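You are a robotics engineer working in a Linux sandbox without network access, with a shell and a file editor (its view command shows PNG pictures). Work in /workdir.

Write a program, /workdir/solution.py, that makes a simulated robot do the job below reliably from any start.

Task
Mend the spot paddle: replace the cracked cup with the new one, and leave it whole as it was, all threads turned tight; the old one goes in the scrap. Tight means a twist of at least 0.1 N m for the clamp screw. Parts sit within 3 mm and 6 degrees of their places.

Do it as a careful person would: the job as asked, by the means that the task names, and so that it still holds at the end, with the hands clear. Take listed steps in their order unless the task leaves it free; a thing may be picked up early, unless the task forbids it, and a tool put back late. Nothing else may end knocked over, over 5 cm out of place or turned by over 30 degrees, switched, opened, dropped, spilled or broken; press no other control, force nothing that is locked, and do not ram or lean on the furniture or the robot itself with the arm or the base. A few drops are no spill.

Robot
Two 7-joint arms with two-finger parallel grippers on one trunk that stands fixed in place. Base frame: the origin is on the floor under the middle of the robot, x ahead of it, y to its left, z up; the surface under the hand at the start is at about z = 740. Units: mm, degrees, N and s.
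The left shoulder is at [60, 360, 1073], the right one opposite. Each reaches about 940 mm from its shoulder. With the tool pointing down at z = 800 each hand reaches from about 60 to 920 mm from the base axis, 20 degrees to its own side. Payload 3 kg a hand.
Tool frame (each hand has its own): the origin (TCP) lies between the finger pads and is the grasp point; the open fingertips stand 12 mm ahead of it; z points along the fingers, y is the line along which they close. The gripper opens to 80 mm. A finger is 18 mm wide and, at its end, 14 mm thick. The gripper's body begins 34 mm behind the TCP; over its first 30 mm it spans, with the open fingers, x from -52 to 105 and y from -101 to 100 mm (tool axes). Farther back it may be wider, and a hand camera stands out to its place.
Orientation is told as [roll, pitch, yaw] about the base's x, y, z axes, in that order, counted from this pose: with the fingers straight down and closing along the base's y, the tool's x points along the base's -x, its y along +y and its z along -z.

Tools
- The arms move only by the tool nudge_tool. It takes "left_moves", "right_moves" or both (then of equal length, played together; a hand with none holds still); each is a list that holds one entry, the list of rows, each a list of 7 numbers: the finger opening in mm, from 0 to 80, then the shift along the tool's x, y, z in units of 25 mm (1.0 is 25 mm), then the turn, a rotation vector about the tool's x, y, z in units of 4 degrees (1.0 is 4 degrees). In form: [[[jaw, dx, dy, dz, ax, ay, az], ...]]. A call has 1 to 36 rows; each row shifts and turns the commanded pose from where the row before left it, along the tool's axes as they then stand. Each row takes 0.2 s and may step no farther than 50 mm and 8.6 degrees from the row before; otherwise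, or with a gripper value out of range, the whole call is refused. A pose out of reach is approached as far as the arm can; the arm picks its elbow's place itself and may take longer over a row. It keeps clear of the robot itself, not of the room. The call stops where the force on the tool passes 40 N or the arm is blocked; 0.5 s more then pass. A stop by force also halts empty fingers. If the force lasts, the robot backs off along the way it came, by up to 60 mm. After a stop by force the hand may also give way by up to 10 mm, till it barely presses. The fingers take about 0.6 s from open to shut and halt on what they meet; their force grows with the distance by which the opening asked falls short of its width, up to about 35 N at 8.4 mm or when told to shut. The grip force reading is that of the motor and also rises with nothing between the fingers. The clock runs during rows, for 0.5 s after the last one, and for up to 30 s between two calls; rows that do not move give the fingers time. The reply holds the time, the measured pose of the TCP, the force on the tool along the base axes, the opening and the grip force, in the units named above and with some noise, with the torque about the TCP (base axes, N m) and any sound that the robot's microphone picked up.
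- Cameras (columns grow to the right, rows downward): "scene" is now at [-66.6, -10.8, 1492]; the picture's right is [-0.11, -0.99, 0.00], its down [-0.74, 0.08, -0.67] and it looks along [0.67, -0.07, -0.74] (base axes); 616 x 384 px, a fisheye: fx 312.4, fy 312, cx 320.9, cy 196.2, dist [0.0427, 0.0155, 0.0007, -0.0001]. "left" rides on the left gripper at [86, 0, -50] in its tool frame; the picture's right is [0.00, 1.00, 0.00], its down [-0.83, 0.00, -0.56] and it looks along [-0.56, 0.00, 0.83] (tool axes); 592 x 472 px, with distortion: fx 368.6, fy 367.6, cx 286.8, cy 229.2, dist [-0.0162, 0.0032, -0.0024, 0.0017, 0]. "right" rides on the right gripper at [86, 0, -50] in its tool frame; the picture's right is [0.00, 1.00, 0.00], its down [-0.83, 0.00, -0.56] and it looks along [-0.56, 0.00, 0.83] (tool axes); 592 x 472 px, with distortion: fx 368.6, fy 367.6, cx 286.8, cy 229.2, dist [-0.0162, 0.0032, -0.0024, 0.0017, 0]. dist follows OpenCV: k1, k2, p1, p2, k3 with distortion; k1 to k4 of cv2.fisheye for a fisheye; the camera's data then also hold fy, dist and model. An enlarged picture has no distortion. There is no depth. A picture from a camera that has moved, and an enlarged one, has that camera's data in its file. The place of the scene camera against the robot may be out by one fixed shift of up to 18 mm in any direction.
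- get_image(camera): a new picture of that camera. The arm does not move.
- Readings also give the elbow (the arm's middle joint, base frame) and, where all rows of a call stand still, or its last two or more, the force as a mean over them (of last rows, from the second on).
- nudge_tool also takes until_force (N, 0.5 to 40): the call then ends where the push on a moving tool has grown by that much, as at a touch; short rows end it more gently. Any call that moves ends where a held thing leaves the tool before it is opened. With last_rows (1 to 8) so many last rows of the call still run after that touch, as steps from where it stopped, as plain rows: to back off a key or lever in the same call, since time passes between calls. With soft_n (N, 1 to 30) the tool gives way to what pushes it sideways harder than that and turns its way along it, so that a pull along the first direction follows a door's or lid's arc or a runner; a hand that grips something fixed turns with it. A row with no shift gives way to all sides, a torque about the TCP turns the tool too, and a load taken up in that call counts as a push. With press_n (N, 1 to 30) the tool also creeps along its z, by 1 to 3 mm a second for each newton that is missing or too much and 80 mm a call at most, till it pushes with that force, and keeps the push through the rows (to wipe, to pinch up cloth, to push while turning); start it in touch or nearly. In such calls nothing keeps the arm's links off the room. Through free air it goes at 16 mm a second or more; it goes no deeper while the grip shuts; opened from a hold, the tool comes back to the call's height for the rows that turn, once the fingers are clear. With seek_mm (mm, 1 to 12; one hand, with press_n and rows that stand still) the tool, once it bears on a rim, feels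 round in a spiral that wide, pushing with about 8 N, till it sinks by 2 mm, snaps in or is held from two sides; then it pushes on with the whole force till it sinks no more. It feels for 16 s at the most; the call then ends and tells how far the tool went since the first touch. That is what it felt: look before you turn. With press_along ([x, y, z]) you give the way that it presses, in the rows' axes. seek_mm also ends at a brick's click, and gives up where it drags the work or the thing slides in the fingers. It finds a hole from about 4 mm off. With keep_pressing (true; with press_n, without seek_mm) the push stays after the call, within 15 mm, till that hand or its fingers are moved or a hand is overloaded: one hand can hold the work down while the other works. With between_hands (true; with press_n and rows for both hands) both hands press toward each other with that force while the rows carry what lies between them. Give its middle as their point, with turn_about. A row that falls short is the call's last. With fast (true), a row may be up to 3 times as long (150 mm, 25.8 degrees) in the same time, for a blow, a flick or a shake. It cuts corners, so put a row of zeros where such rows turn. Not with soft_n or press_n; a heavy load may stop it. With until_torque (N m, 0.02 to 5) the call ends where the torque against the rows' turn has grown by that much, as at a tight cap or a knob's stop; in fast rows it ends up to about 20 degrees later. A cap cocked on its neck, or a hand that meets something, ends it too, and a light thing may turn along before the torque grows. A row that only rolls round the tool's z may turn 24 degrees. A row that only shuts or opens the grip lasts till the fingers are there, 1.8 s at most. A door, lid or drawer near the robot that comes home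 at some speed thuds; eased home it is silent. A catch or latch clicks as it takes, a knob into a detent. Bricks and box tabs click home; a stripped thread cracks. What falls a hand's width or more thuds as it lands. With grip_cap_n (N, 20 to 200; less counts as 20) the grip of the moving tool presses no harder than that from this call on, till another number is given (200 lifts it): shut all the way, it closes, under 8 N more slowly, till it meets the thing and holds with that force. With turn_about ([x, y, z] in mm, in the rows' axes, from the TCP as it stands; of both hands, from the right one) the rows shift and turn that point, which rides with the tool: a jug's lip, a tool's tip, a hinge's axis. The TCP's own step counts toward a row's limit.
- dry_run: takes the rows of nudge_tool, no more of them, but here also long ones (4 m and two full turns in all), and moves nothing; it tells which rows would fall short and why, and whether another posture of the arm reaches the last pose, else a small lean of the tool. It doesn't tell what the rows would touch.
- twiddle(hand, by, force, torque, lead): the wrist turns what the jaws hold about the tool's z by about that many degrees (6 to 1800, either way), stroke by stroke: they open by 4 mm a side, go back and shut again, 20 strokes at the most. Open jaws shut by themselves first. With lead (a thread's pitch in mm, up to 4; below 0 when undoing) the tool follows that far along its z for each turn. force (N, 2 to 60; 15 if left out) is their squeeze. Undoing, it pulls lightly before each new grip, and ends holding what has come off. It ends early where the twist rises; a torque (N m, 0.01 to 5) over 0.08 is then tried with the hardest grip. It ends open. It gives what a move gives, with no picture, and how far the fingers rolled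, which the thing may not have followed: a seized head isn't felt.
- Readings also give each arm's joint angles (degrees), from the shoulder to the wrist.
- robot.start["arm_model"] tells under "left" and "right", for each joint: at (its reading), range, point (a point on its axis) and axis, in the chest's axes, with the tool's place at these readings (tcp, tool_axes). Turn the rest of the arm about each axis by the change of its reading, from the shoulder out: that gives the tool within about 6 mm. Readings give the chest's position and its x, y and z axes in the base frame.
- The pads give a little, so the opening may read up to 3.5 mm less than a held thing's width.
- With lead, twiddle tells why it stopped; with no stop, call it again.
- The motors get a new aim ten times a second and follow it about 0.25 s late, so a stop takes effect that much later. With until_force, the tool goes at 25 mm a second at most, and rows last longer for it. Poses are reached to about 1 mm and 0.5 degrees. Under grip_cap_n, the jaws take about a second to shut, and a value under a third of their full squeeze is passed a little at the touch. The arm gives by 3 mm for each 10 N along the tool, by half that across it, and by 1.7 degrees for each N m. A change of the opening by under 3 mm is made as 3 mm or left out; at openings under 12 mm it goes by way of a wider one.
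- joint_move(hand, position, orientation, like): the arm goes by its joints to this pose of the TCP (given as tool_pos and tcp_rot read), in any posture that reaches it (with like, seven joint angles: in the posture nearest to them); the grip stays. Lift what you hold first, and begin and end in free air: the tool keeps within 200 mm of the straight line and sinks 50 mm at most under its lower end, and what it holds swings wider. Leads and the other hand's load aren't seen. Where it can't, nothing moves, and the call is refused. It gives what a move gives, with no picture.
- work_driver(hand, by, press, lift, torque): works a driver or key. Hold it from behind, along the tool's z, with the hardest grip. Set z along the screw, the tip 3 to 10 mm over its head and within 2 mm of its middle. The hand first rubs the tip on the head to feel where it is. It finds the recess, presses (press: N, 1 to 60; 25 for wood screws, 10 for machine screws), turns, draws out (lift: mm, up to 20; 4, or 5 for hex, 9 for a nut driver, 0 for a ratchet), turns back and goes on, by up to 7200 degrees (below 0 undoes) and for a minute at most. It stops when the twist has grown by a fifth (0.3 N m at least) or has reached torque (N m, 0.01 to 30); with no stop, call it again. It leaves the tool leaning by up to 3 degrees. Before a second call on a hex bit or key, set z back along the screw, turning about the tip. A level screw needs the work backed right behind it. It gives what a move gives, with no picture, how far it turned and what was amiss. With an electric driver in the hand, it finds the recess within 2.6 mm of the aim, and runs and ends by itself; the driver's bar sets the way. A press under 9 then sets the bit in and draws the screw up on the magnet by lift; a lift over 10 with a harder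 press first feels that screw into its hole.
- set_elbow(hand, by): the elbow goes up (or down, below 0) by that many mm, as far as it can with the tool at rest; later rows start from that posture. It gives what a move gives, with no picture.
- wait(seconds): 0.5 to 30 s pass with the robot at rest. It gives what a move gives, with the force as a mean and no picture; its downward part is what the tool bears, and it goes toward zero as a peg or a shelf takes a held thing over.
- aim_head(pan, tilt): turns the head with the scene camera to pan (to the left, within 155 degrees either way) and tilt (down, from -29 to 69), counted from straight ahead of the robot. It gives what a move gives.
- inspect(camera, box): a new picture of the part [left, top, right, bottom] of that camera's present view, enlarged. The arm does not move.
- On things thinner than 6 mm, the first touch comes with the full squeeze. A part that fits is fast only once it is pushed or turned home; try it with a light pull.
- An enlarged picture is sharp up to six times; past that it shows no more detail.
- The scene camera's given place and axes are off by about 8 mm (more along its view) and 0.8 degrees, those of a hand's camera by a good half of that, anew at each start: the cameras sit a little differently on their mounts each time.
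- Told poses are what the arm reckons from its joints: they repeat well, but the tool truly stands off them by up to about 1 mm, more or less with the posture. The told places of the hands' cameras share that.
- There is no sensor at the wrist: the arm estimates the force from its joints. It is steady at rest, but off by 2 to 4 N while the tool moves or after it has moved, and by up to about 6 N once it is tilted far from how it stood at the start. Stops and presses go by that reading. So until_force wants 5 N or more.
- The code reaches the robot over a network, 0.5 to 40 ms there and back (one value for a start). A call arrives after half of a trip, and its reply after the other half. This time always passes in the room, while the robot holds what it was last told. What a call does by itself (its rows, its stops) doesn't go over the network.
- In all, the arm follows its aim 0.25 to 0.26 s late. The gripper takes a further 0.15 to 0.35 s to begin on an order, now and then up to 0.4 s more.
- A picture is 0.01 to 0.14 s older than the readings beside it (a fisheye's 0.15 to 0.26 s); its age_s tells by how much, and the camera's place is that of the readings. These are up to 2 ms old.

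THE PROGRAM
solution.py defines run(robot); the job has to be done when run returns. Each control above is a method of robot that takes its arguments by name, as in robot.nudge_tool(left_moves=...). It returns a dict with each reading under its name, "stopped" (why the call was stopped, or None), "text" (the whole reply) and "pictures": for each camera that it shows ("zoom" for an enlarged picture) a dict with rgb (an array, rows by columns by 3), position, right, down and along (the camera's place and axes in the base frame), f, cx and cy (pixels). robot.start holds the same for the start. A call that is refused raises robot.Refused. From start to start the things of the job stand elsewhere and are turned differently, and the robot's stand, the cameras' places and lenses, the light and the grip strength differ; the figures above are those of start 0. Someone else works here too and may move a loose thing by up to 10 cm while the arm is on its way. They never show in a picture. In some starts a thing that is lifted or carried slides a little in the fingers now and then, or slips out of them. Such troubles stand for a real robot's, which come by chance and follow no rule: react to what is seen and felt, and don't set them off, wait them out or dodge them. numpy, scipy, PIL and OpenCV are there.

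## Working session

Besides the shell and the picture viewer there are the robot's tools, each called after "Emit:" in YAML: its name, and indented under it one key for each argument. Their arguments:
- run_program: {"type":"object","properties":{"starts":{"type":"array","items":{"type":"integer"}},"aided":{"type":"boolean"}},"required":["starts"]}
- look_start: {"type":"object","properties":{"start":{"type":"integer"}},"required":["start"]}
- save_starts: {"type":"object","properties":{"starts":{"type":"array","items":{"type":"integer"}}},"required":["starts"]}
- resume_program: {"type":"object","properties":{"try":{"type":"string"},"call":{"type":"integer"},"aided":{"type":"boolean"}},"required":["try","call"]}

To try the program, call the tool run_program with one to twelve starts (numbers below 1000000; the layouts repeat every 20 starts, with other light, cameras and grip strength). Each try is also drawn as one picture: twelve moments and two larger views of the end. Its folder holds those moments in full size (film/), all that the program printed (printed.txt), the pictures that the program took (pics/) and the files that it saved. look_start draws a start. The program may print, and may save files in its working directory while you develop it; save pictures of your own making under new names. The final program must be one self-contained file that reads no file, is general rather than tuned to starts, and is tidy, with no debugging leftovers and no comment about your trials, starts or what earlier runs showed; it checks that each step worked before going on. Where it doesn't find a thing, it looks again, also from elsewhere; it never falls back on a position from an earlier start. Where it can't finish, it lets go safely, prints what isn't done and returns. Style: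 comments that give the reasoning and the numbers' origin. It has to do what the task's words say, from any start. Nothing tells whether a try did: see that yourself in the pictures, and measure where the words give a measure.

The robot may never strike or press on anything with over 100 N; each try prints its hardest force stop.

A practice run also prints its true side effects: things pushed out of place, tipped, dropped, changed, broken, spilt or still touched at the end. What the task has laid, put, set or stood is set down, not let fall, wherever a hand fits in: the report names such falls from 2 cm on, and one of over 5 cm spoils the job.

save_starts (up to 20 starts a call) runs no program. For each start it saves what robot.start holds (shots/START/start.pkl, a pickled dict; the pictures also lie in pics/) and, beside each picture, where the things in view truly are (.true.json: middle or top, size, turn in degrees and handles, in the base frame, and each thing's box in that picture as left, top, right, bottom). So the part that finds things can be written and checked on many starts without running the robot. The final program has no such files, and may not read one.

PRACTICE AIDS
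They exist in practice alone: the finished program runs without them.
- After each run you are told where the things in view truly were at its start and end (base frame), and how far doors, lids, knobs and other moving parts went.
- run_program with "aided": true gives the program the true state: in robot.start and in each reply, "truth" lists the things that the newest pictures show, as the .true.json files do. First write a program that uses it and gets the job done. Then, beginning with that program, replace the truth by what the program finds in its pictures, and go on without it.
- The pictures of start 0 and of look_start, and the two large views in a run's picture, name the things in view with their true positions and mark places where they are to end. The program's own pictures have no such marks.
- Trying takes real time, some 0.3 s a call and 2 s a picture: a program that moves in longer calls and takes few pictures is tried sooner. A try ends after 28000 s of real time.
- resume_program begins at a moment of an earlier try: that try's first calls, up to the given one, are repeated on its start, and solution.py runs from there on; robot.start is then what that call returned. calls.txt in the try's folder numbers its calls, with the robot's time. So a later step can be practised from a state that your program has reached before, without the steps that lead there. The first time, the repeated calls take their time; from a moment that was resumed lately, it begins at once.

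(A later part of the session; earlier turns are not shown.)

Emit:
resume_program:
  try: "065_start606"
  call: 53

```text
start 606: the program ran to its end; ended at 149 s after 6 calls; force stops 0; side effects: none; picture: runs/067_start606/film.png
truly, at the start (base frame, mm): new cup middle [597.0, 69.0, 765.0], turned -128.0 degrees; rubber pad strip middle [455.0, -50.0, 794.0], turned -90.0 degrees; clamp bar middle [455.0, -50.0, 801.0], turned -90.0 degrees; screw cover middle [455.0, -50.0, 813.0], turned -90.0 degrees; cracked cup middle [414.0, -50.0, 783.0], turned -90.0 degrees; scrap top [575.0, -190.0, 752.0], turned -90.0 degrees; cross screwdriver middle [435.0, -308.0, 763.0], turned 0.0 degrees; paddle carrier middle [427.0, -50.0, 780.0], turned -90.0 degrees; spot paddle board middle [485.0, -50.0, 756.0], turned -90.0 degrees; red scrap tray middle [575.0, -190.0, 760.0], turned -90.0 degrees; spot paddle leaflet middle [797.0, -92.0, 873.0], turned -86.0 degrees
truly, at the end (base frame, mm): new cup middle [597.0, 69.0, 765.0], turned -128.0 degrees; clamp bar middle [455.0, -50.0, 801.0], turned -90.0 degrees; screw cover middle [455.0, -50.0, 813.0], turned -90.0 degrees; cracked cup middle [414.0, -50.0, 783.0], turned -90.0 degrees; scrap top [575.0, -190.0, 752.0], turned -90.0 degrees; sponge middle [640.0, 720.0, 820.0]; disinfectant spray middle [630.0, 867.0, 917.0], turned 0.0 degrees; cross screwdriver middle [435.0, -308.0, 763.0], turned 0.0 degrees
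truly, parts that move: disinfectant spray trigger turns from 0 (shut) to 22 (open) degrees: -0 at the start, -0 to -0 on the way, -0 at the end
at 133.8 [474.9, -317.7, 899.1] [0.0, 0.1, 169.2] [58.2, 84.3, 6.1, 5.5, -6.1, 90.1, -132.0] [222.9, 81.0, 1023.2] None ['row 2 (row 2: joint 4 at its end (1 is at the shoulder); short by 32.0 mm and 0.0 degrees)', [70.0, -250.0]] -190.80000000000004
unbent 139.4 [453.1, -283.5, 950.5] [0.0, 0.3, 169.2] [19.7, 78.9, 86.7, 64.8, -78.8, 91.7, -106.6] [325.0, 177.9, 1129.0] None [] -190.80000000000004
True
cover 142.9 [454.1, -50.0, 870.6] [-0.1, 0.0, -89.9] [-25.2, 75.9, 83.9, 117.1, -79.9, 78.3, 0.2] [373.9, 417.0, 1140.9] None [[200.0, -120.0]] -89.95000001903861
park 149.0 [420.6, 620.3, 1052.7] [0.2, 0.2, 0.1] [-123.0, 80.2, 113.8, 132.8, -66.5, 100.4, 14.0] [-42.9, 657.9, 1159.8] None [[220.0, -130.0]] 0.03317813283680948
```

```bash
cd /workdir && cat mk.sh && ./mk.sh && wc solution.py && awk 'length>135' solution.py | head && diff solution.py old/final_d.py
```

```text
#!/bin/bash
# mk.sh [extra dev files]: assemble solution.py
cd /workdir/src; cat a_geometry.py b_shapes.py b_parts.py c_vision.py d_arm.py e_job.py "$@" > ../solution.py; cd ..; python -m py_compile solution.py && wc -l solution.py
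1545 solution.py
 1545 10484 79694 solution.py
682d681
<         self.posture = self.reading("joint angles")  # an easy one, with the elbow up
784,793c783
<         inward = pose(*out / norm(out) * np.clip(550 - norm(out), -40, 40))
<         if self.move(raised(inward @ self.aim, 40)) or self.reply["stopped"]:
<             return
<         # An elbow that has snapped through its stretched position bends again only
<         # in a move by the joints, and on that the tool may sink by 50 mm.
<         self.move(raised(self.aim, 50))
<         with suppress(self.robot.Refused):
<             self.reply = self.robot.joint_move(hand=self.name, position=(inward @ self.aim)[:3, 3].tolist(),
<                                                orientation=self.reading("tcp_rot"), like=self.posture)
<             self.resync()
---
>         self.move(pose(*out / norm(out) * np.clip(550 - norm(out), -40, 40), 40) @ self.aim)
935c925
<     def handy(self, arm, point, margin=15):
---
>     def handy(self, arm, point):
937c927
<         return max((arm, self.other(arm)), key=lambda arm: min(arm.ease(point), margin))
---
>         return max((arm, self.other(arm)), key=lambda arm: min(arm.ease(point), 15))
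1049c1039
<             arm = self.handy(arm, point, 80)  # the hand circles it 60 mm off
---
>             arm = self.handy(arm, point)
```

```bash
cd /workdir && cp solution.py old/final_e.py && sed -n 670,1000p solution.py
```

```text
# the line between them.  These are a slight, a fair and a wide slide, as nudges.
SLIDES = [0.8, 0.4, 2.5, 0.7, 4, 0.7], [3, 0.5, 4, 1, 8, 1], [8, 0.5, 8, 1, 20, 1]


class Arm:
    """One arm with its camera, moved to poses in the base frame."""

    def __init__(self, robot, name):
        self.robot, self.name = robot, name
        self.side = 1 if name == "left" else -1
        self.shoulder = np.array([60, 360 * self.side, 1073])
        self.reply, self.jaw, self.yaw = robot.start, 80, 0
        self.posture = self.reading("joint angles")  # an easy one, with the elbow up
        self.resync()
        told, camera = robot.start["pictures"][name], np.eye(4)
        camera[:3] = np.transpose([told[key] for key in ("right", "down", "along", "position")])
        self.mount, self.cast = inv(self.pose) @ nudge(as_nudge(camera)), np.zeros(3)
        self.load = self.grip = None  # what it holds, and how
        self.heard = ""

    def reading(self, what):
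        return self.reply[f"{self.name}_{what}"]

    @property
    def pose(self):
        T = np.eye(4)
        T[:3, :3] = Rotation.from_euler("xyz", self.reading("tcp_rot"), degrees=True).as_matrix()
        T[:3, 3] = self.reading("tool_pos")
        return T @ DOWN

    @property
    def gap(self):
        return self.reading("finger_gap")

    @property
    def lag(self):
        """How far the tool is held above its aim; it pushes with 3.3 N a mm."""
        return self.pose[2, 3] - self.aim[2, 3]

    @property
    def body(self):
        """The hand and its load, in the tool's frame."""
        return hand(round(self.gap)) + (self.load.shape.at(inv(self.grip.tool)) if self.load else Shape())

    # Rows add to the pose last commanded, not to the one reached, so that
    # pose is kept account of as `aim`.

    def set_aim(self, T):
        self.aim = T
        self.yaw += wrap(heading(T) - self.yaw)

    def resync(self):
        """After a stop, the robot commands the pose that the tool has."""
        self.set_aim(self.pose)
        self.readings = 1

    def send(self, steps, free=False, **options):
        """Plays (opening, step) pairs.  False if the arm was stopped or fell short."""
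        for first in range(0, len(steps), 36):
            some = steps[first:first + 36]
            rows = [[float(jaw), *map(float, np.divide(v, [25, 25, 25, 4, 4, 4]))] for jaw, v in some]
            self.reply = self.robot.nudge_tool(**{self.name + "_moves": [rows]}, **options)
            self.heard += str(self.reply.get("heard", ""))
            for self.jaw, v in some:
                self.set_aim(self.aim @ nudge(v))
            stopped = self.reply["stopped"]
            if stopped:
                self.resync()
                if "left the tool" in stopped:
                    self.send([(self.jaw, STILL)] * 5)  # the fingers tell only once they have shut
            if self.load and not self.grasps():
                thing, self.load = self.load, None
                thing.pose, thing.lost = self.pose @ inv(self.grip.tool), True
                raise Mishap(f"the {thing.name} slipped out of the fingers")
            if stopped:
                return False
        if free:
            # In free air the reading is the aim plus some 0.5 mm and 0.3
            # degrees of joint friction.  Angles are averaged for longer,
            # since their error grows into a shift on every long move.
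            self.readings = min(self.readings + 1, 12)
            error = as_nudge(inv(self.aim) @ self.pose)
            if norm(error[:3]) > 6 or norm(error[3:]) > 3:
                self.resync()
                return False
            self.set_aim(self.aim @ nudge(np.r_[error[:3] / 2, error[3:] / self.readings]))
        return True

    def set_jaw(self, jaw):
        return self.send([(jaw, STILL)]) or self.send([(jaw, STILL)])

    def grasps(self):
        """Whether the opening suits the grip; the pads give by up to 3.5 mm."""
        return max(0.5, self.grip.width - 4) < self.gap < self.grip.width + 2

    def wrist_middle(self, point):
        """The yaw in the middle of the last joint's range, -209 to 119 degrees."""
        out = point - self.shoulder
        return np.degrees(np.arctan2(out[1], out[0])) - 45 * self.side

    def reaches(self, T):
        return abs(wrap(heading(T) - self.wrist_middle(T[:3, 3]))) < 158 and tilt(T) > 130

    def ease(self, point):
        """How far a point of the table is within the upright tool's reach; below 0 outside.

        The wrist is 207 mm above the tool and 88 mm nearer, and the elbow lets it be 213 to 719 mm from the shoulder.
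        """
        out = norm((point - self.shoulder)[:2]) - 88
        return min(out - 213, 719 - np.hypot(out, self.shoulder[2] - 207 - BOARD_TOP))

    def unbend(self):
        """Backs out of a stall: 40 mm up, and as far toward the middle of its reach, some 550 mm out."""
        out = (self.aim[:3, 3] - self.shoulder)[:2]
        inward = pose(*out / norm(out) * np.clip(550 - norm(out), -40, 40))
        if self.move(raised(inward @ self.aim, 40)) or self.reply["stopped"]:
            return
        # An elbow that has snapped through its stretched position bends again only
        # in a move by the joints, and on that the tool may sink by 50 mm.
        self.move(raised(self.aim, 50))
        with suppress(self.robot.Refused):
            self.reply = self.robot.joint_move(hand=self.name, position=(inward @ self.aim)[:3, 3].tolist(),
                                               orientation=self.reading("tcp_rot"), like=self.posture)
            self.resync()

    def line(self, A, yaw_a, B, yaw_b, stride):
        """The steps of a straight move, at most `stride` mm and 8 degrees each."""
        lean_a, lean_b = (pose(yaw=-yaw) @ T for yaw, T in ((yaw_a, A), (yaw_b, B)))
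        lean = np.r_[0, 0, 0, as_nudge(inv(lean_a) @ lean_b)[3:]]
        count = int(max(norm(B[:3, 3] - A[:3, 3]) / stride, (abs(yaw_b - yaw_a) + norm(lean)) / 8) + 0.999)
        way = []
        for t in np.linspace(0, 1, count + 1):
            T = pose(yaw=yaw_a + t * (yaw_b - yaw_a)) @ lean_a @ nudge(t * lean)
            T[:3, 3] = (1 - t) * A[:3, 3] + t * B[:3, 3]
            way.append(T)
        return [(self.jaw, as_nudge(inv(a) @ b)) for a, b in zip(way, way[1:])]

    def move(self, goal, stride=8, rest=0, free=True, **options):
        """Goes straight to a pose nearby; `rest` more rows let the arm settle."""
        steps = self.line(self.aim, self.yaw, goal, self.yaw + wrap(heading(goal) - self.yaw), stride)
        return self.send(steps + [(self.jaw, STILL)] * rest, free, **options)

    def travel(self, goal, ceiling):
        """Goes up till hand and load are above that height, across, and down to the pose."""
        points, middle = self.body.points, self.wrist_middle(goal[:3, 3])
        yaw = middle + wrap(heading(goal) - middle)
        if norm(goal[:2, 3] - self.aim[:2, 3]) < 8 and apart(goal, self.aim)[1] < 8:
            return self.move(goal, rest=2)
        start, end = (raised(T, max(0, ceiling - carry(T, points)[:, 2].min())) for T in (self.aim, goal))
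        steps = self.line(self.aim, self.yaw, start, self.yaw, 20)
        steps += self.line(start, self.yaw, end, yaw, 25 if self.load else 40)
        return self.send(steps + self.line(end, yaw, goal, yaw, 15) + [(self.jaw, STILL)] * 2, free=True)

    def go(self, goal, ceiling):
        """Travels to a pose, and after a stall once more by a higher way."""
        for higher in 0, 40:
            if self.travel(goal, ceiling + higher):
                return True
            self.unbend()
        return False

    def park(self):
        """Gets out of the other arm's way.  The hand rises first: lower down, the way past its own shoulder is tight."""
        goal = pose(420, 620 * self.side, 1050) @ DOWN
        if apart(self.aim, goal)[0] > 20:
            self.go(goal, 1030)

    def lower(self, goal, force=12):
        """Goes gently down to a pose; gives how far short of it the tool is held up."""
        for _ in range(4):  # a knock in passing also ends the call, so go on while that gains
            before = self.pose
            if self.move(goal, 1.5, free=False, until_force=force) or apart(before, self.pose)[0] < 0.7:
                break
        return self.pose[2, 3] - goal[2, 3]

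    def touch(self, goal):
        """Feels for a surface at about this pose, with 8 N; gives how far above the pose it is.

        It creeps at 1.5 mm a second, since the heavy arm knocks on a fixed thing before a stop takes effect.
        """
        self.move(raised(goal, 2.5))
        self.move(raised(goal, -2.5), 0.3, free=False)
        return self.pose[2, 3] - goal[2, 3]

    def lookout(self, point, distance, yaw):
        """The upright pose that puts a point in the middle of the picture."""
        T = pose(yaw=yaw) @ DOWN
        T[:3, 3] = point - carry(T @ self.mount, np.array([0, 0, distance]))
        return T

    def view(self):
        picture = self.robot.get_image(camera=self.name)["pictures"][self.name]
        return View(picture, self.pose @ self.mount, self.body.at(self.pose), self.cast)

    def check_grip(self, shape=None, doubts=SLIDES):
        """Measures how the load, or this part of it, now lies in the fingers.  Gives the share of its edges that are seen."""
        shape, T = shape or self.load.shape, inv(self.grip.tool)
        box = [190, 230, 390, 440] if shape is SCREW else None  # the finger tips, enlarged
        reply = self.robot.inspect(camera=self.name, box=box) if box else self.robot.get_image(camera=self.name)
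        views = [View(reply["pictures"]["zoom" if box else self.name], self.mount, hand(round(self.gap)), self.cast)]
        # One picture tells depth poorly, so a wider slide has to be plain to be believed.
        best = -1
        for doubt in doubts:
            found = refine(shape, T, views, doubt, Shape(), pivot=np.array([0, 0, 8]))
            share = support(shape, found, views, Shape())[0]
            if share > best + 0.09:
                best, self.grip = share, Grip(inv(found), self.grip.opening, self.grip.width)
        return best


# ----------------------------------------------------------------------- job

HOVER = 45    # above a grasp, the whole part is in the picture
THREAD = 4    # a screw is in by 4 turns of 1 mm
SURE = 0.5    # a pose is believed when most of its edges are seen
# The 6 mm holes take the pins' 3.4 mm tips from 1.3 mm off, so tries 1 mm apart leave no gap.
PECKS = [(0, 0), (0, 0), (0, 1), (0, -1), (1, 0), (-1, 0), (0, 2), (0, -2), (1.5, 1.5), (-1.5, -1.5), (1.5, -1.5), (-1.5, 1.5)]


class Bench:
    """What stands where, and the two arms that work on it."""

    def __init__(self, robot):
        self.robot, self.busy = robot, None
        self.left, self.right = Arm(robot, "left"), Arm(robot, "right")
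        self.board, self.stand = Thing("board", BOARD + FITTINGS), Thing("stand", STAND)
        self.carrier, self.tray = Thing("carrier", CARRIER), Thing("scrap tray", TRAY, twins=spins(4))
        self.old, self.new = cup_part("cracked cup", YELLOW), cup_part("new cup", BLUE)
        # The cup's wall leaves no room for a finger beside the strip, except at its end;
        # opened to 28 mm, that finger can feel the cup's flange.
        self.strip = flat_part("pad strip", slat(5, BLACK), 44, [-5, 0.9], (-46, -25, 0, 25), 28)
        self.bar = flat_part("clamp bar", slat(9, STEEL), 49, [-2.5, 4.5, 1], (0, -20, 20, -42))
        self.cover = flat_part("screw cover", COVER, 59, [2, 6], (0, -20, 20, -42))
        self.screws = [screw_part("left screw", 1), screw_part("right screw", -1)]
        stack = [self.old, self.strip, self.bar, *self.screws, self.cover]
        for part in stack:
            part.place = self.seat_of(part)
        self.driver, self.home = screwdriver(), None
        self.things = [self.board, self.stand, self.carrier, self.tray, self.driver, self.new, *stack]
        self.taken = Shape()  # places on the board that turned out not to be free
        self.failed = []      # the grips that came to nothing since the last one held

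    # ------------------------------------------------------------ the scene

    def seat_of(self, part):
        """Strip and bar slide the last 7 mm down the pins alone, which lets the fingers hold them that much deeper."""
        return Place(self.carrier, part.seat, PIN_TOP - part.seat[2, 3], fall=7 if part in (self.strip, self.bar) else 0.7)

    def shape_of(self, thing):
        """Its shape with all that sits on it."""
        return thing.shape + union(part.shape.at(part.place.offset) for part in self.things if part.place and part.place.base is thing)

    def around(self, *spared):
        """All that is known to stand there, but for these things and those in the hands."""
        spared += (self.left.load, self.right.load)
        pairs = [(thing, thing.place.base if thing.place else thing) for thing in self.things]
        return TABLE + union(thing.shape.at(thing.where) for thing, base in pairs
                             if base.pose is not None and not base.lost and thing not in spared and base not in spared)

    def obstacles(self, *spared):
        return self.around(*spared) + LEAFLET.at(self.board.pose)

    def other(self, arm):
        return self.left if arm is self.right else self.right

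    def handy(self, arm, point, margin=15):
        """This arm, unless the point is at the edge of its reach and better within the other's."""
        return max((arm, self.other(arm)), key=lambda arm: min(arm.ease(point), margin))

    def go(self, arm, goal):
        """Takes an arm over everything to a pose, with the other one out of the way."""
        self.other(arm).park()
        self.busy = arm
        # Each hand spans 200 mm, and a load sticks out beyond that.
        if norm((self.other(arm).aim - goal)[:2, 3]) < 260:
            return False
        return arm.go(goal, self.around().points[:, 2].max(initial=BOARD_TOP + PIN_TOP) + 10)

    # -------------------------------------------------------------- looking

    def orbit(self, arm, point, distance):
        """Three views of a point from three sides."""
        views, middle = [], arm.wrist_middle(point)
        for yaw in sorted((middle - 85, middle, middle + 85), reverse=arm.yaw > middle):
            goal = arm.lookout(point, distance, yaw)
            while self.board.pose is not None and arm.body.at(goal).room(self.obstacles()) < 25:
                goal = raised(goal, 20)
            self.go(arm, goal)
            views.append(arm.view())
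        return views

    def calibrate(self, arm):
        """Finds carrier and board, and by them how the camera sits on this hand and tints its pictures."""
        shape, coloured = self.shape_of(self.carrier), union(part.shape.at(part.seat) for part in (self.old, self.cover))
        floor = TABLE.at(pose(z=8 + coloured.points[:, 2].min()))  # as high as the cup's underside
        for x, y in (500, 0), (550, 150), (550, -150), (400, 0), (650, 0):
            point = np.array([x, y, BOARD_TOP])
            self.go(arm, arm.lookout(point, 450, 0))
            # Board and table fill most of this view, and their median colour gives a first idea of the tint.
            arm.cast += np.median(arm.view().tints, axis=(0, 1)) - [-0.06, -0.03, 4.65]
            views = [arm.view()]
            C = search(coloured, [SAME], views, floor, point, 400, flat=True)
            if C is None:
                continue
            # The leaflet's drawings of the paddle can supply two thirds of its edges, and the hand must not go there.
            C = refine(shape, level(C), views, [4, 4, 4, 0.3, 0.3, 1], Shape())
            if support(shape, C, views, Shape())[0] < 0.75:
                continue
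            C = level(C)
            views += self.orbit(arm, carry(C, np.array([-15, 0, 40])), 200)

            # Each view alone puts the carrier somewhere; the right mount makes them agree.
            def seen(view, p, T):
                return view.pose @ inv(view.pose @ nudge(p[:6])) @ T
            singly = [refine(shape, C, [view], [8, 8, 5, 0.7, 0.7, 1], Shape()) for view in views]
            marks = shape.points[::40]
            p = least_squares(lambda p: np.r_[
                np.concatenate([(view.pixels(marks, seen(view, p, C @ pose(*p[6:]))) - view.pixels(marks, T)).ravel() / 5
                                for view, T in zip(views, singly)]),
                p / [5, 5, 5, 0.6, 0.6, 0.6, 20, 20, 0.5, 5]], np.zeros(10), loss="soft_l1").x
            fix, C = nudge(p[:6]), C @ pose(*p[6:])
            for view in views:
                view.pose = view.pose @ fix

            # Then all edges of all views settle mount, carrier and board together.
            board = BOARD + FITTINGS + STAND.at(STAND_AT)
            B = C @ inv(CARRIER_AT)
            if support(board, B, views, shape.at(C))[0] < SURE:
                B = refine(board, B, views, [50, 50, 0.3, 0.1, 0.1, 8], shape.at(C))
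            p = adjust([(view, what, lambda p, view=view, T=T, k=k: seen(view, p, T @ pose(*p[k:k + 4])))
                        for view in views for what, T, k in ((shape, C, 6), (board, B, 10))],
```

```bash
cd /workdir && sed -n 1000,1545p solution.py
```

```text
                        for view in views for what, T, k in ((shape, C, 6), (board, B, 10))],
                       np.zeros(14), [4, 4, 4, 0.5, 0.5, 0.5] + [3, 3, 0.3, 1] * 2, Shape(), (5, 4, 3, 2, 1.5))
            C, B = C @ pose(*p[6:10]), B @ pose(*p[10:])
            for view in views:
                view.pose = view.pose @ nudge(p[:6])
            if min(support(shape, C, views, Shape())[0], support(board, B, views, shape.at(C))[0]) > SURE:
                arm.mount = arm.mount @ fix @ nudge(p[:6])
                arm.cast += np.median(np.concatenate([view.tints_at(view.pixels(view.shown(BOARD, B, shape.at(C)).spots[:, :3], B))
                                                      for view in views]), axis=0) - COLOURS[SLATE, :3]
                self.carrier.pose, self.board.pose, self.stand.pose = C, B, B @ STAND_AT
                return
        raise Trouble("the paddle was not found")

    def fit(self, thing, views, start=None, doubt=(3, 3, 0.5, 0.5, 0.5, 2)):
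        """Corrects a thing's pose by the views; False if they don't show it there."""
        if thing is self.stand:
            start, doubt = self.board.pose @ STAND_AT, (1.1, 1.1, 0.2, 0.1, 0.1, 0.3)
        elif start is None:
            start = thing.pose
            if thing in (self.carrier, self.tray):
                start, doubt = level(start), (3, 3, 0.3, 0.2, 0.2, 1.5)
        shape, around = self.shape_of(thing), self.around(thing)
        T = refine(shape, start, views, doubt, around)
        edges, colours = support(shape, T, views, around)
        # A flat part finds its long edges also when it is far off along them, most easily
        # in a single view.  Glare may take the colour from over half of a glossy thing.
        needed = SURE if thing not in (self.strip, self.bar, self.cover) else 0.75 if len(views) == 1 else 0.7
        if edges < needed or colours < 0.4:
            return False
        if thing is self.driver:  # it is round, so its roll means nothing
            T = T @ turn(x=-np.degrees(np.arctan2(T[2, 1], T[2, 2])))
        thing.pose, thing.lost = T, False
        return True

    def seek(self, thing, attitudes, views, point, radius):
        """Searches the views for a thing; of its twin poses, the one nearest to the last is kept."""
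        T = search(self.shape_of(thing), attitudes, views, self.around(thing), point, radius, flat=len(thing.lies) == 1)
        if T is not None and thing.pose is not None:
            T = min((T @ twin for twin in thing.twins), key=lambda T: apart(T, thing.pose)[1])
        return T

    def find(self, arm, thing, haunts=()):
        """Looks for a thing where it was last, then over ever more of the table."""
        points = [carry(self.board.pose, np.array([x, y, 20]))
                  for x, y in ((0, 0), (60, 200), (-100, 180), (-100, -180), (60, -200), (-200, 0), (0, 380), (0, -380))]
        if thing.pose is not None:
            last = np.r_[carry(thing.pose, thing.shape.middle)[:2], BOARD_TOP + 20]
            points = [last] + sorted(points, key=lambda point: norm(point - last))
        for point in points + points[:3]:
            arm = self.handy(arm, point, 80)  # the hand circles it 60 mm off
            views, shape, around = self.orbit(arm, point, 260), self.shape_of(thing), self.around(thing)
            # The usual attitude gets a search to itself: upside down, a cup shows much the same outline.
            found = [self.seek(thing, thing.lies[:count], views, point, 170) for count in {1, len(thing.lies)}]
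            found += [refine(shape, T, views, [2] * 6, around) for T in haunts]
            shares = [0 if T is None else np.prod(support(shape, T, views, around)) for T in found]
            T = found[np.argmax(shares)]
            if max(shares) > 0.3:
                views = self.orbit(arm, carry(T, shape.middle), 170)
                for _ in range(3):  # only from near does it show how a slim thing is rolled about its length
                    T = refine(shape, T, views, [2, 2, 2, 8, 8, 8], around)
                if self.fit(thing, views, T, [2] * 6):
                    return
        raise Trouble(f"the {thing.name} was not found")

    def survey(self):
        """Finds the loose things.  The view from afar is easily fooled, so it only tells where to look first."""
        middle = self.board.pose[:3, 3]
        self.go(self.left, self.left.lookout(middle + [40, 0, 0], 450, 0))
        views = [self.left.view()]
        for thing in self.tray, self.new, self.driver:
            thing.pose = self.seek(thing, thing.lies[:1], views, middle, 350)
            self.find(self.left, thing)

    # ------------------------------------------------------ moving the parts

    def room(self, arm, T, grip, obstacles):
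        """The room for the hand, open and shut, that holds a thing at T in this way."""
        body = hand(grip.opening) + hand(grip.width)
        return body.at(T @ grip.tool).room(obstacles) if arm.reaches(T @ grip.tool) else -np.inf

    def choose_grip(self, arm, thing, place):
        """Of the grips that have failed least, the first with room both here and at the place; else the one with most room here."""
        obstacles, T = self.obstacles(thing), thing.where
        rooms = {grip: self.room(arm, T, grip, obstacles) for grip in thing.grips}
        failures = {grip: sum(np.allclose(grip.tool[:3, 2:], other.tool[:3, 2:]) for other in self.failed)
                    for grip in thing.grips if rooms[grip] > -2}
        if not failures:
            thing.lost = not thing.place  # it may have been misjudged
            raise Mishap(f"the {thing.name} lies so that it cannot be grasped")
        grips = [grip for grip in failures if failures[grip] == min(failures.values())]
        for twin, grip in product(thing.twins, grips):
            if rooms[grip] > 0.3 and self.room(arm, place.release @ twin, grip, obstacles) > 0:
                return grip
        return max(grips, key=lambda grip: min(rooms[grip], 1))

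    def choose_twin(self, arm, thing, grip, place):
        """The way round that leaves the hand most room at the place; 1 mm is enough."""
        obstacles = self.obstacles(thing)
        return max(thing.twins, key=lambda twin: round(min(1, self.room(arm, place.release @ twin, grip, obstacles)), 1))

    def spare_place(self, arm, thing):
        """A free pair of rests, else a free patch of the board, that the hand can get at."""
        if thing in self.screws:  # the finger tips reach some 3 mm below its head, and have to clear the stand
            return Place(self.stand, STAND_HOLES[self.screws.index(thing)], 23, fall=5.5)
        if thing is self.driver:
            return self.home
        height = -thing.shape.points[:, 2].min()
        patches = [pose(x, y, height, yaw) for yaw in (0, 90, -90, 180) for x in range(-150, 160, 20) for y in range(-270, 280, 20)]
        here = inv(self.board.pose) @ thing.where
        patches.sort(key=lambda T: norm(T[:2, 3] - here[:2, 3]) + abs(heading(T)))
        obstacles, loose = self.obstacles(thing), self.obstacles(thing, self.board) + self.taken
        fittings = FITTINGS.at(self.board.pose)
        for offset in RESTS * (thing in (self.cover, self.bar, self.strip)) + patches:
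            T, shape = self.board.pose @ offset, thing.shape.at(offset)
            inside = np.all(abs(shape.points[:, :2]) < [170, 290])
            if (inside and shape.at(self.board.pose).room(loose if offset[2, 3] == 8 else loose + fittings) > 7
                    and (not arm.load or self.room(arm, T, arm.grip, obstacles) > -1)
                    and any(self.room(arm, T, grip, obstacles) > 0.3 for grip in thing.grips)):
                return Place(self.board, offset, play=np.inf)
        raise Trouble(f"there is no free place for the {thing.name}")

    def confirm(self, arm, thing, place):
        """Measures a place with the hand still empty, since the thing will hide much of it.

        The hand looks from where it will come with the thing, so that the camera's errors cancel.
        """
        for searched in False, True:
            if place.base.lost:
                self.find(arm, place.base)
            grip = self.choose_grip(arm, thing, place)
            self.go(arm, raised(place.pose, place.depth + HOVER) @ self.choose_twin(arm, thing, grip, place) @ grip.tool)
            place.base.lost = not (self.fit(place.base, [arm.view()]) or searched)
            if not place.base.lost:
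                return

    def locate(self, arm, thing, place, haunts):
        """Brings the open hand over a thing and measures where that is.  Gives the grip to take it by."""
        whole = thing.place.base if thing.place else thing
        for searched in False, True:
            for lost in place.base, whole:
                if lost.lost:
                    self.find(arm, lost, haunts if lost is thing else ())
            grip = self.choose_grip(arm, thing, place)
            arm.jaw = grip.opening
            if not self.go(arm, thing.where @ grip.tool @ pose(z=-HOVER)):
                self.failed.append(grip)
                raise Mishap(f"the hand did not get to the {thing.name}")
            views = [arm.view()]
            whole.lost = not (self.fit(whole, views) or searched or whole is self.stand)
            arrived = whole is thing and not thing.lost and norm((thing.pose - place.pose)[:3, 3]) < 20
            if arrived and place.base in (self.carrier, self.tray):  # these are loose, and may have been pushed along
                place.base.lost = not (self.fit(place.base, views) or searched)
            if not (whole.lost or place.base.lost):
                return grip

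    def pick(self, arm, thing, grip):
        T = thing.where
        goal = T @ grip.tool
        arm.jaw = grip.opening
        self.failed.append(grip)  # till it holds
        arm.move(goal @ pose(z=-16))
        short = arm.lower(goal @ pose(z=-2))
        if short < 1.5:
            # Where the tips have to get within 0.9 mm of something on the carrier, they feel for it.  What
            # is fixed to the board would knock the arm back, so there they stay twice as far off instead.
            short = 0.9 if self.room(arm, raised(T, -1.5), grip, self.obstacles(thing)) < 0 else 0
            if short and thing.place and thing.place.base is self.carrier:
                short = arm.touch(raised(goal, -0.9))
                short *= short > -1.6  # else they felt nothing
            arm.move(raised(goal, short), 1.5, free=False)
        if short > 2.5:
            raise Mishap(f"the fingers met something beside the {thing.name}")
        arm.grip = Grip(inv(T) @ arm.pose, grip.opening, grip.width)
        arm.set_jaw(0)
        thing.loosen()
        if not arm.grasps():
            raise Mishap(f"the fingers missed the {thing.name}")
        # The fingers centre the thing between them and turn it square to them.
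        slid = as_nudge(inv(grip.tool) @ arm.grip.tool) * [1, 0, 1, 0, 1, 0]
        arm.load, arm.grip.tool, self.failed = thing, grip.tool @ nudge(slid), []
        # What jams on the pins takes the carrier along, which drags the arm down by 4 mm
        # or more.  The cover is pulled briskly, so that the carrier's inertia helps.
        goal = arm.aim
        for height in 9, 18, 27, 36:
            if not arm.move(raised(goal, height), 9 if thing is self.cover else 4.5, free=False) or arm.lag < -3:
                arm.load = None
                arm.lower(goal)
                raise Mishap(f"the {thing.name} did not come free")
        arm.heard = ""

    def put(self, arm, place):
        """Lines the load up over a place and lowers it; where it misses, it is tried a little aside."""
        thing = arm.load
        if thing is self.driver:
            return self.lay_down(arm)
        twin = self.choose_twin(arm, thing, arm.grip, place)
        for peck in PECKS if place.play < 3 else PECKS[:1]:
            self.line_up(arm, place, twin)
            grip = arm.grip.tool
            end = place.pose @ pose(*peck) @ twin @ grip
            for height in 6, 3:
                arm.move(raised(end, place.depth + height), rest=1)
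            if place.base is self.carrier and norm(grip[:2, 3]) > 10:
                # Held beside its holes, a part that misses the pins tips in the
                # fingers under less force than the arm can feel.  But it shows.
                arm.lower(raised(end, max(place.depth - 6, place.fall)))
                arm.check_grip()
            if apart(grip, arm.grip.tool)[1] < 2.5 and arm.lower(raised(end, place.fall)) < 1.8:
                arm.load, thing.pose = None, place.pose @ twin
                return self.let_go(arm)
            arm.move(raised(arm.aim, place.depth + 5), 4)
        self.avoid(thing, place)
        raise Mishap(f"the {thing.name} did not go into its place")

    def line_up(self, arm, place, twin):
        """Brings the load 16 mm over the way in, and measures it and the place till both stay as they are."""
        thing = arm.load

        def over():
            return raised(place.pose, place.depth + 16) @ twin @ arm.grip.tool
        for _ in range(4):
            goal = over()
            # A hand that leans much sees too little of the carrier, and has little room there.
            if (self.room(arm, place.release @ twin, arm.grip, self.obstacles()) < -1.5
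                    or place.base is self.carrier and tilt(goal) < 170):
                raise Mishap(f"the {thing.name} has to be taken another way")
            if not self.go(arm, goal):
                self.avoid(thing, place)
                raise Mishap(f"the hand did not get the {thing.name} to its place")
            arm.check_grip()
            # A cup hides all of the carrier, and the other parts too much of it to trust a wide correction.
            if place.play < 3 and thing is not self.new:
                seen = self.fit(place.base, [arm.view()], place.base.pose, (0.6, 0.6, 0.2, 0.1, 0.1, 0.4))
                if not seen and place.base is self.carrier:
                    raise Mishap("the carrier is not where it was")
            if max(apart(goal, over())) < 4:
                return

    def avoid(self, thing, place):
        if place.base is self.board:
            self.taken += thing.shape.at(place.pose)

    def let_go(self, arm):
        """Opens the fingers and draws them straight back."""
        arm.set_jaw(max(arm.grip.opening if arm.grip else 18, arm.jaw))
        arm.move(arm.aim @ pose(z=-30))

    def recover(self, arm, mishap):
        print(f"Trying again: {mishap}.")
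        if not arm.load:
            self.let_go(arm)

    def bring(self, arm, thing, place):
        """Gets a thing to a place, whatever happens on the way.  Each round begins with a look."""
        usual, haunts, doubtful = arm, [thing.where, place.pose], [place]
        for _ in range(12):
            try:
                if arm.load:
                    self.put(arm, self.spare_place(arm, thing))
                if thing.lost:
                    self.find(arm, thing, haunts)
                arm = self.handy(usual, carry(thing.where, thing.grips[0].tool[:3, 3]))
                for other in doubtful:
                    if other.base in (self.carrier, self.tray):
                        self.confirm(arm, thing, other)
                doubtful = []
                grip = self.locate(arm, thing, place, haunts)
                if not thing.place and place.holds(thing):
                    thing.place = place if place.play < 3 else None
                    return
                self.pick(arm, thing, grip)
                self.put(arm, place)
            except Mishap as mishap:
                self.recover(arm, mishap)
                doubtful = [place] if place.base is self.carrier or thing is self.driver else [self.seat_of(thing), place]
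        raise Trouble(f"the {thing.name} could not be put in its place")

    def mouth_of(self, screw):
        """Where it stands on its thread before that has taken."""
        return Place(self.carrier, raised(screw.seat, THREAD), 23 - THREAD)

    def set_aside(self, arm, thing):
        self.bring(arm, thing, self.spare_place(arm, thing))

    def seat(self, thing):
        self.bring(self.left, thing, self.seat_of(thing))

    def close_up(self):
        """The cover rests on its catch, 1 mm high.  Push fits take up to 25 N, and 11 mm of push are over 30 N."""
        arm = self.left
        self.seat(self.cover)
        arm.set_jaw(0)
        for y in 0, 25, -25:
            top = self.cover.where @ pose(0, y, 12 + 12, -90) @ DOWN
            if self.go(arm, raised(top, 5)):
                arm.move(raised(top, -11), 0.7, rest=2, free=False)
                arm.move(raised(top, 15), 4)
            if "snap" in arm.heard:
                return
        raise Trouble("the cover did not snap home")

    def scrap(self):
        """The cup's middle, 41 mm from its holes, goes over the middle of the tray's 4 mm floor."""
        obstacles = self.obstacles(self.old)
        places = [Place(self.tray, spin @ pose(41, 0, 4 + 22.7), 21, 15) for spin in spins(4)]
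        rooms = [min(1, self.room(self.right, place.pose, self.old.grips[0], obstacles)) for place in places]
        self.bring(self.right, self.old, places[np.argmax(rooms)])

    # ----------------------------------------------------------- the screws

    def straddle(self, screw, yaw):
        """Sets the open fingers round a screw in the carrier, their tips 0.9 mm over the bar."""
        arm, tool = self.right, screw.seat @ pose(0, 0, 12, yaw) @ DOWN
        arm.grip = screw.grips[0]
        for _ in range(4):
            arm.set_jaw(arm.grip.opening)
            self.go(arm, raised(self.carrier.pose @ tool, HOVER))
            if not self.fit(self.carrier, [arm.view()]):
                self.find(arm, self.carrier)
                continue
            goal = self.carrier.pose @ tool
            arm.move(raised(goal, 12))
            bar = arm.lower(raised(goal, 3)) + 3
            bar = arm.touch(goal) if bar < 4.5 else bar
            if abs(bar) < 2:
                arm.move(raised(goal, bar + 2), 2, free=False)
                arm.move(raised(goal, bar + 0.9), 2)
                return
        raise Trouble(f"the fingers did not get round the {screw.name}")

    def spin(self, screw, way, strokes):
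        """Turns a screw with the finger tips, 80 degrees a stroke: more would meet a pin.  Ends gripping it."""
        arm, step = self.right, way * np.array([0, 0, 20 / 360, 0, 0, 20])
        stroke = [(0, step)] * 4 + [(18, STILL)] + [(18, -step)] * 4 + [(0, STILL)]
        for _ in range(10):
            self.straddle(screw, 90 + 40 * way)
            going = arm.set_jaw(0) and arm.grasps()
            while going and strokes > 0:
                going = arm.send(stroke * 3) and arm.grasps() and apart(arm.pose, arm.aim)[0] < 2.5
                strokes -= 3 if going else 1
            if going:
                return
        raise Trouble(f"the {screw.name} could not be turned")

    def undo(self, screw):
        """4 turns are 18 strokes.  A screw that is free follows a lift of 3 mm; one that has not risen needs the screwdriver."""
        arm = self.right
        for strokes in 21, 21, 9, 9:
            self.spin(screw, -1, strokes)
            grasp = arm.aim
            arm.move(raised(grasp, 3), 1.5, free=False)
            free = arm.lag > -1.5 and arm.grasps()
            arm.move(grasp, 1.5, free=False)
            if free:
                self.let_go(arm)
                screw.place = self.mouth_of(screw)
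                return self.set_aside(arm, screw)
            if self.proud() < 1:
                self.use_driver([screw], -1)
        raise Trouble(f"the {screw.name} did not come loose")

    def proud(self):
        """How far the head just let go of stands above the bar, felt with shut fingers.  It is 4 mm high."""
        arm, grasp = self.right, self.right.pose
        arm.set_jaw(18)
        arm.move(raised(grasp, 12))
        arm.set_jaw(0)
        height = arm.touch(raised(grasp, 4 - 0.9))
        arm.move(raised(grasp, 30))
        return height

    def run_in(self, screw):
        """Turns a screw down onto the bar with the finger tips."""
        self.bring(self.right, screw, self.mouth_of(screw))
        for strokes in 21, 9, 9, 9:
            self.spin(screw, 1, strokes)
            if self.proud() < 1:
                screw.place = self.seat_of(screw)
                return
        raise Trouble(f"the {screw.name} did not go down")

    # ------------------------------------------------------ the screwdriver

    def swing(self, arm, angle, rise):
        """Turns the screwdriver about its tip, which is held up; it pivots between the pads as the hand comes upright."""
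        start, hinge = arm.aim, arm.aim @ inv(arm.grip.tool) @ pose(TIP)
        lean = as_nudge(inv(start) @ pose(*start[:3, 3], heading(start)) @ DOWN)
        for t in np.linspace(0.1, 1, 10):
            T = raised(hinge @ turn(y=t * angle) @ pose(-TIP), t * rise)
            goal = start @ nudge(t * lean)
            goal[:3, 3] = carry(T, arm.grip.tool[:3, 3] * [1, 1, 1 - t])
            if not arm.move(goal, 6, free=False):
                break
        arm.grip = Grip(inv(T) @ arm.aim, arm.grip.opening, arm.grip.width)

    def stand_up(self, arm):
        """Gets the screwdriver, which was picked up lying, in line with the fingers.

        Its tip is led along the board, 30 degrees downward, into the corner at
        the stand's far side.  That holds it, and 5 N turn it in the grip.
        """
        def aslant(back):
            return self.stand.pose @ pose(8.5 + 2 + back, 0, 2, 180) @ turn(y=30) @ pose(-TIP) @ arm.grip.tool
        if not self.go(arm, raised(aslant(15), 35)):
            raise Mishap("the hand did not get the screwdriver to the stand")
        arm.move(raised(aslant(15), -2), 3, free=False)
        arm.move(aslant(0), 3, free=False)
        self.swing(arm, 60, 6)
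        arm.move(pose(6) @ arm.aim)

    def lay_down(self, arm):
        """Sets the tip down, 65 degrees steep at most, and lowers the handle about it, the last 20 mm by feel."""
        along = inv(arm.grip.tool)[:3, 0]
        steep = np.clip(np.degrees(np.arctan2(along[2], abs(along[0]))), 11, 65)
        aslant = level(self.home.pose) @ pose(TIP, 0, 2) @ turn(y=steep) @ pose(-TIP)
        if not self.go(arm, raised(aslant @ arm.grip.tool, 25)):
            raise Mishap("the hand did not get the screwdriver to its place")
        arm.check_grip()
        arm.move(aslant @ arm.grip.tool, 2, free=False)
        self.swing(arm, 11 - steep, 0)
        arm.lower(raised(arm.aim, self.home.pose[2, 3] - 2 - arm.aim[2, 3]))
        arm.load, self.driver.pose = None, self.home.pose
        self.let_go(arm)

    def poise(self, arm, point, height, yaw):
        """The hand's pose, at that yaw, that has the screwdriver upright over a point of the carrier."""
        tool = turn(y=90) @ pose(-TIP) @ arm.grip.tool
        return raised(pose(*carry(self.carrier.pose, np.array(point)), yaw - heading(tool)) @ tool, height)

    def gauge(self, arm, yaw):
        """One picture doesn't tell how far the tip stands out, so that is felt on the middle of the bar."""
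        bar = 0, 0, 58
        self.go(arm, self.poise(arm, bar, 25, yaw))
        if arm.check_grip() < SURE or tilt(self.poise(arm, bar, 0, yaw)) < 165:
            raise Mishap("the screwdriver is not in line with the fingers")
        if not self.fit(self.carrier, [arm.view()]):
            self.carrier.lost = True
            raise Mishap("the carrier is not where it was")
        arm.move(self.poise(arm, bar, 12, yaw))
        longer = arm.lower(self.poise(arm, bar, -12, yaw)) - 12
        arm.grip.tool = pose(-longer) @ arm.grip.tool
        arm.move(self.poise(arm, bar, 12, yaw), 4)
        if arm.grip.tool[0, 3] < -10:  # the pads are about to run off the handle's end
            raise Mishap("the screwdriver has slid in the fingers")

    def strain(self, arm, angle):
        """Turns the bit on by an angle, and eases it back by 3 degrees, which is within its play.

        Gives the twist that this relieves: the wrist's estimate drifts too much to be read by itself.
        """
        way, twists = np.sign(angle), []
        for by in angle + 3 * way, -3 * way:
            about_bit = inv(arm.grip.tool) @ turn(x=by / 3) @ arm.grip.tool
            arm.send([(0, as_nudge(about_bit))] * 3)
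            twists.append(arm.reading("wrist_torque")[2])
        return twists[0] - twists[1]

    def drive(self, arm, screw, way):
        """Tightens a screw that is seated, or (way -1) breaks it loose.

        The wrist's estimate is good to 0.1 N m, so it aims at 0.25 to be sure of 0.1.
        Of the 15 steps of 12 degrees, the bit needs up to half to drop into the cross.
        """
        yaw = arm.wrist_middle(self.carrier.pose[:3, 3]) + 90 * way
        for peck in PECKS:
            self.gauge(arm, yaw)
            head = screw.seat[:3, 3] + [*peck, 4]
            self.go(arm, self.poise(arm, head, 7, yaw))
            if arm.check_grip(lathe(BLADE), [[1, 0.5, 0.1, 0.5, 1, 0.1]]) < SURE:
                continue
            self.fit(self.carrier, [arm.view()], doubt=(0.6, 0.6, 0.2, 0.1, 0.1, 0.4))
            arm.move(self.poise(arm, head, 3, yaw), rest=1)
            # The cross is 3 mm deep, and 3 mm more press with 10 N.
            arm.move(self.poise(arm, head, -6, yaw), 1, free=False)
            # Where one reading comes near the aim, the mean of three more decides.
            tight = any(self.strain(arm, 12 * way) > 0.18 and np.mean([self.strain(arm, way) for _ in range(3)]) > 0.25
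                        for _ in range(15))
            arm.move(raised(arm.aim, 20), 3)
            if tight or way < 0:
                return
        raise Trouble(f"the {screw.name} did not get tight")

    def use_driver(self, screws, way):
        """Fetches the screwdriver, works these screws, and lays it back where it was taken from."""
        driver, screws = self.driver, list(screws)
        for _ in range(6):
            arm = self.handy(self.right, driver.where[:3, 3])
            try:
                if self.carrier.lost:
                    self.find(arm, self.carrier)
                grip = self.locate(arm, driver, self.home or Place(driver, SAME), ())
                self.home = self.home or Place(self.board, inv(self.board.pose) @ driver.lying(driver.pose), play=15, turn=10)
                self.pick(arm, driver, grip)
                if grip in driver.grips[:2]:
                    self.stand_up(arm)
                    while screws:
                        self.drive(arm, screws[0], way)
                        screws.pop(0)
            except Mishap as mishap:
                self.recover(arm, mishap)
            if self.home:
                self.bring(arm, driver, self.home)
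            if not screws:
                return
        raise Trouble("the screwdriver could not be worked")

    def leave(self):
        """Sets down what the hand at work still holds, opens it and takes it away."""
        arm = self.busy
        if not arm:
            return
        with suppress(Mishap, Trouble):
            if arm.load:
                self.put(arm, self.spare_place(arm, arm.load))
        with suppress(Mishap):
            if arm.load:  # no place would take it, so it goes straight down till it touches
                arm.lower(raised(arm.aim, BOARD_TOP - arm.body.at(arm.aim).points[:, 2].min()))
        arm.load = None
        self.let_go(arm)
        arm.park()


def run(robot):
    bench = Bench(robot)
    left, right, screws = bench.left, bench.right, bench.screws
    steps = [("find the paddle with the right hand", bench.calibrate, right),
             ("find the paddle with the left hand", bench.calibrate, left),
             ("find the scrap tray, the new cup and the screwdriver", bench.survey),
             ("take the cover off", bench.set_aside, left, bench.cover),
             *[(f"take the {screw.name} out", bench.undo, screw) for screw in screws],
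             *[(f"take the {part.name} off", bench.set_aside, left, part) for part in (bench.bar, bench.strip)],
             ("scrap the cracked cup", bench.scrap),
             *[(f"fit the {part.name}", bench.seat, part) for part in (bench.new, bench.strip, bench.bar)],
             *[(f"run the {screw.name} in", bench.run_in, screw) for screw in screws],
             ("tighten the screws", bench.use_driver, screws, 1),
             ("press the cover on", bench.close_up)]
    try:
        while steps:
            _, step, *arguments = steps[0]
            step(*arguments)
            steps.pop(0)
        print("The paddle is mended.")
    except (Mishap, Trouble, robot.Refused) as reason:
        print(f"Giving up: {reason}. Not done: {'; '.join(step[0] for step in steps)}.")
    finally:
        bench.leave()
```

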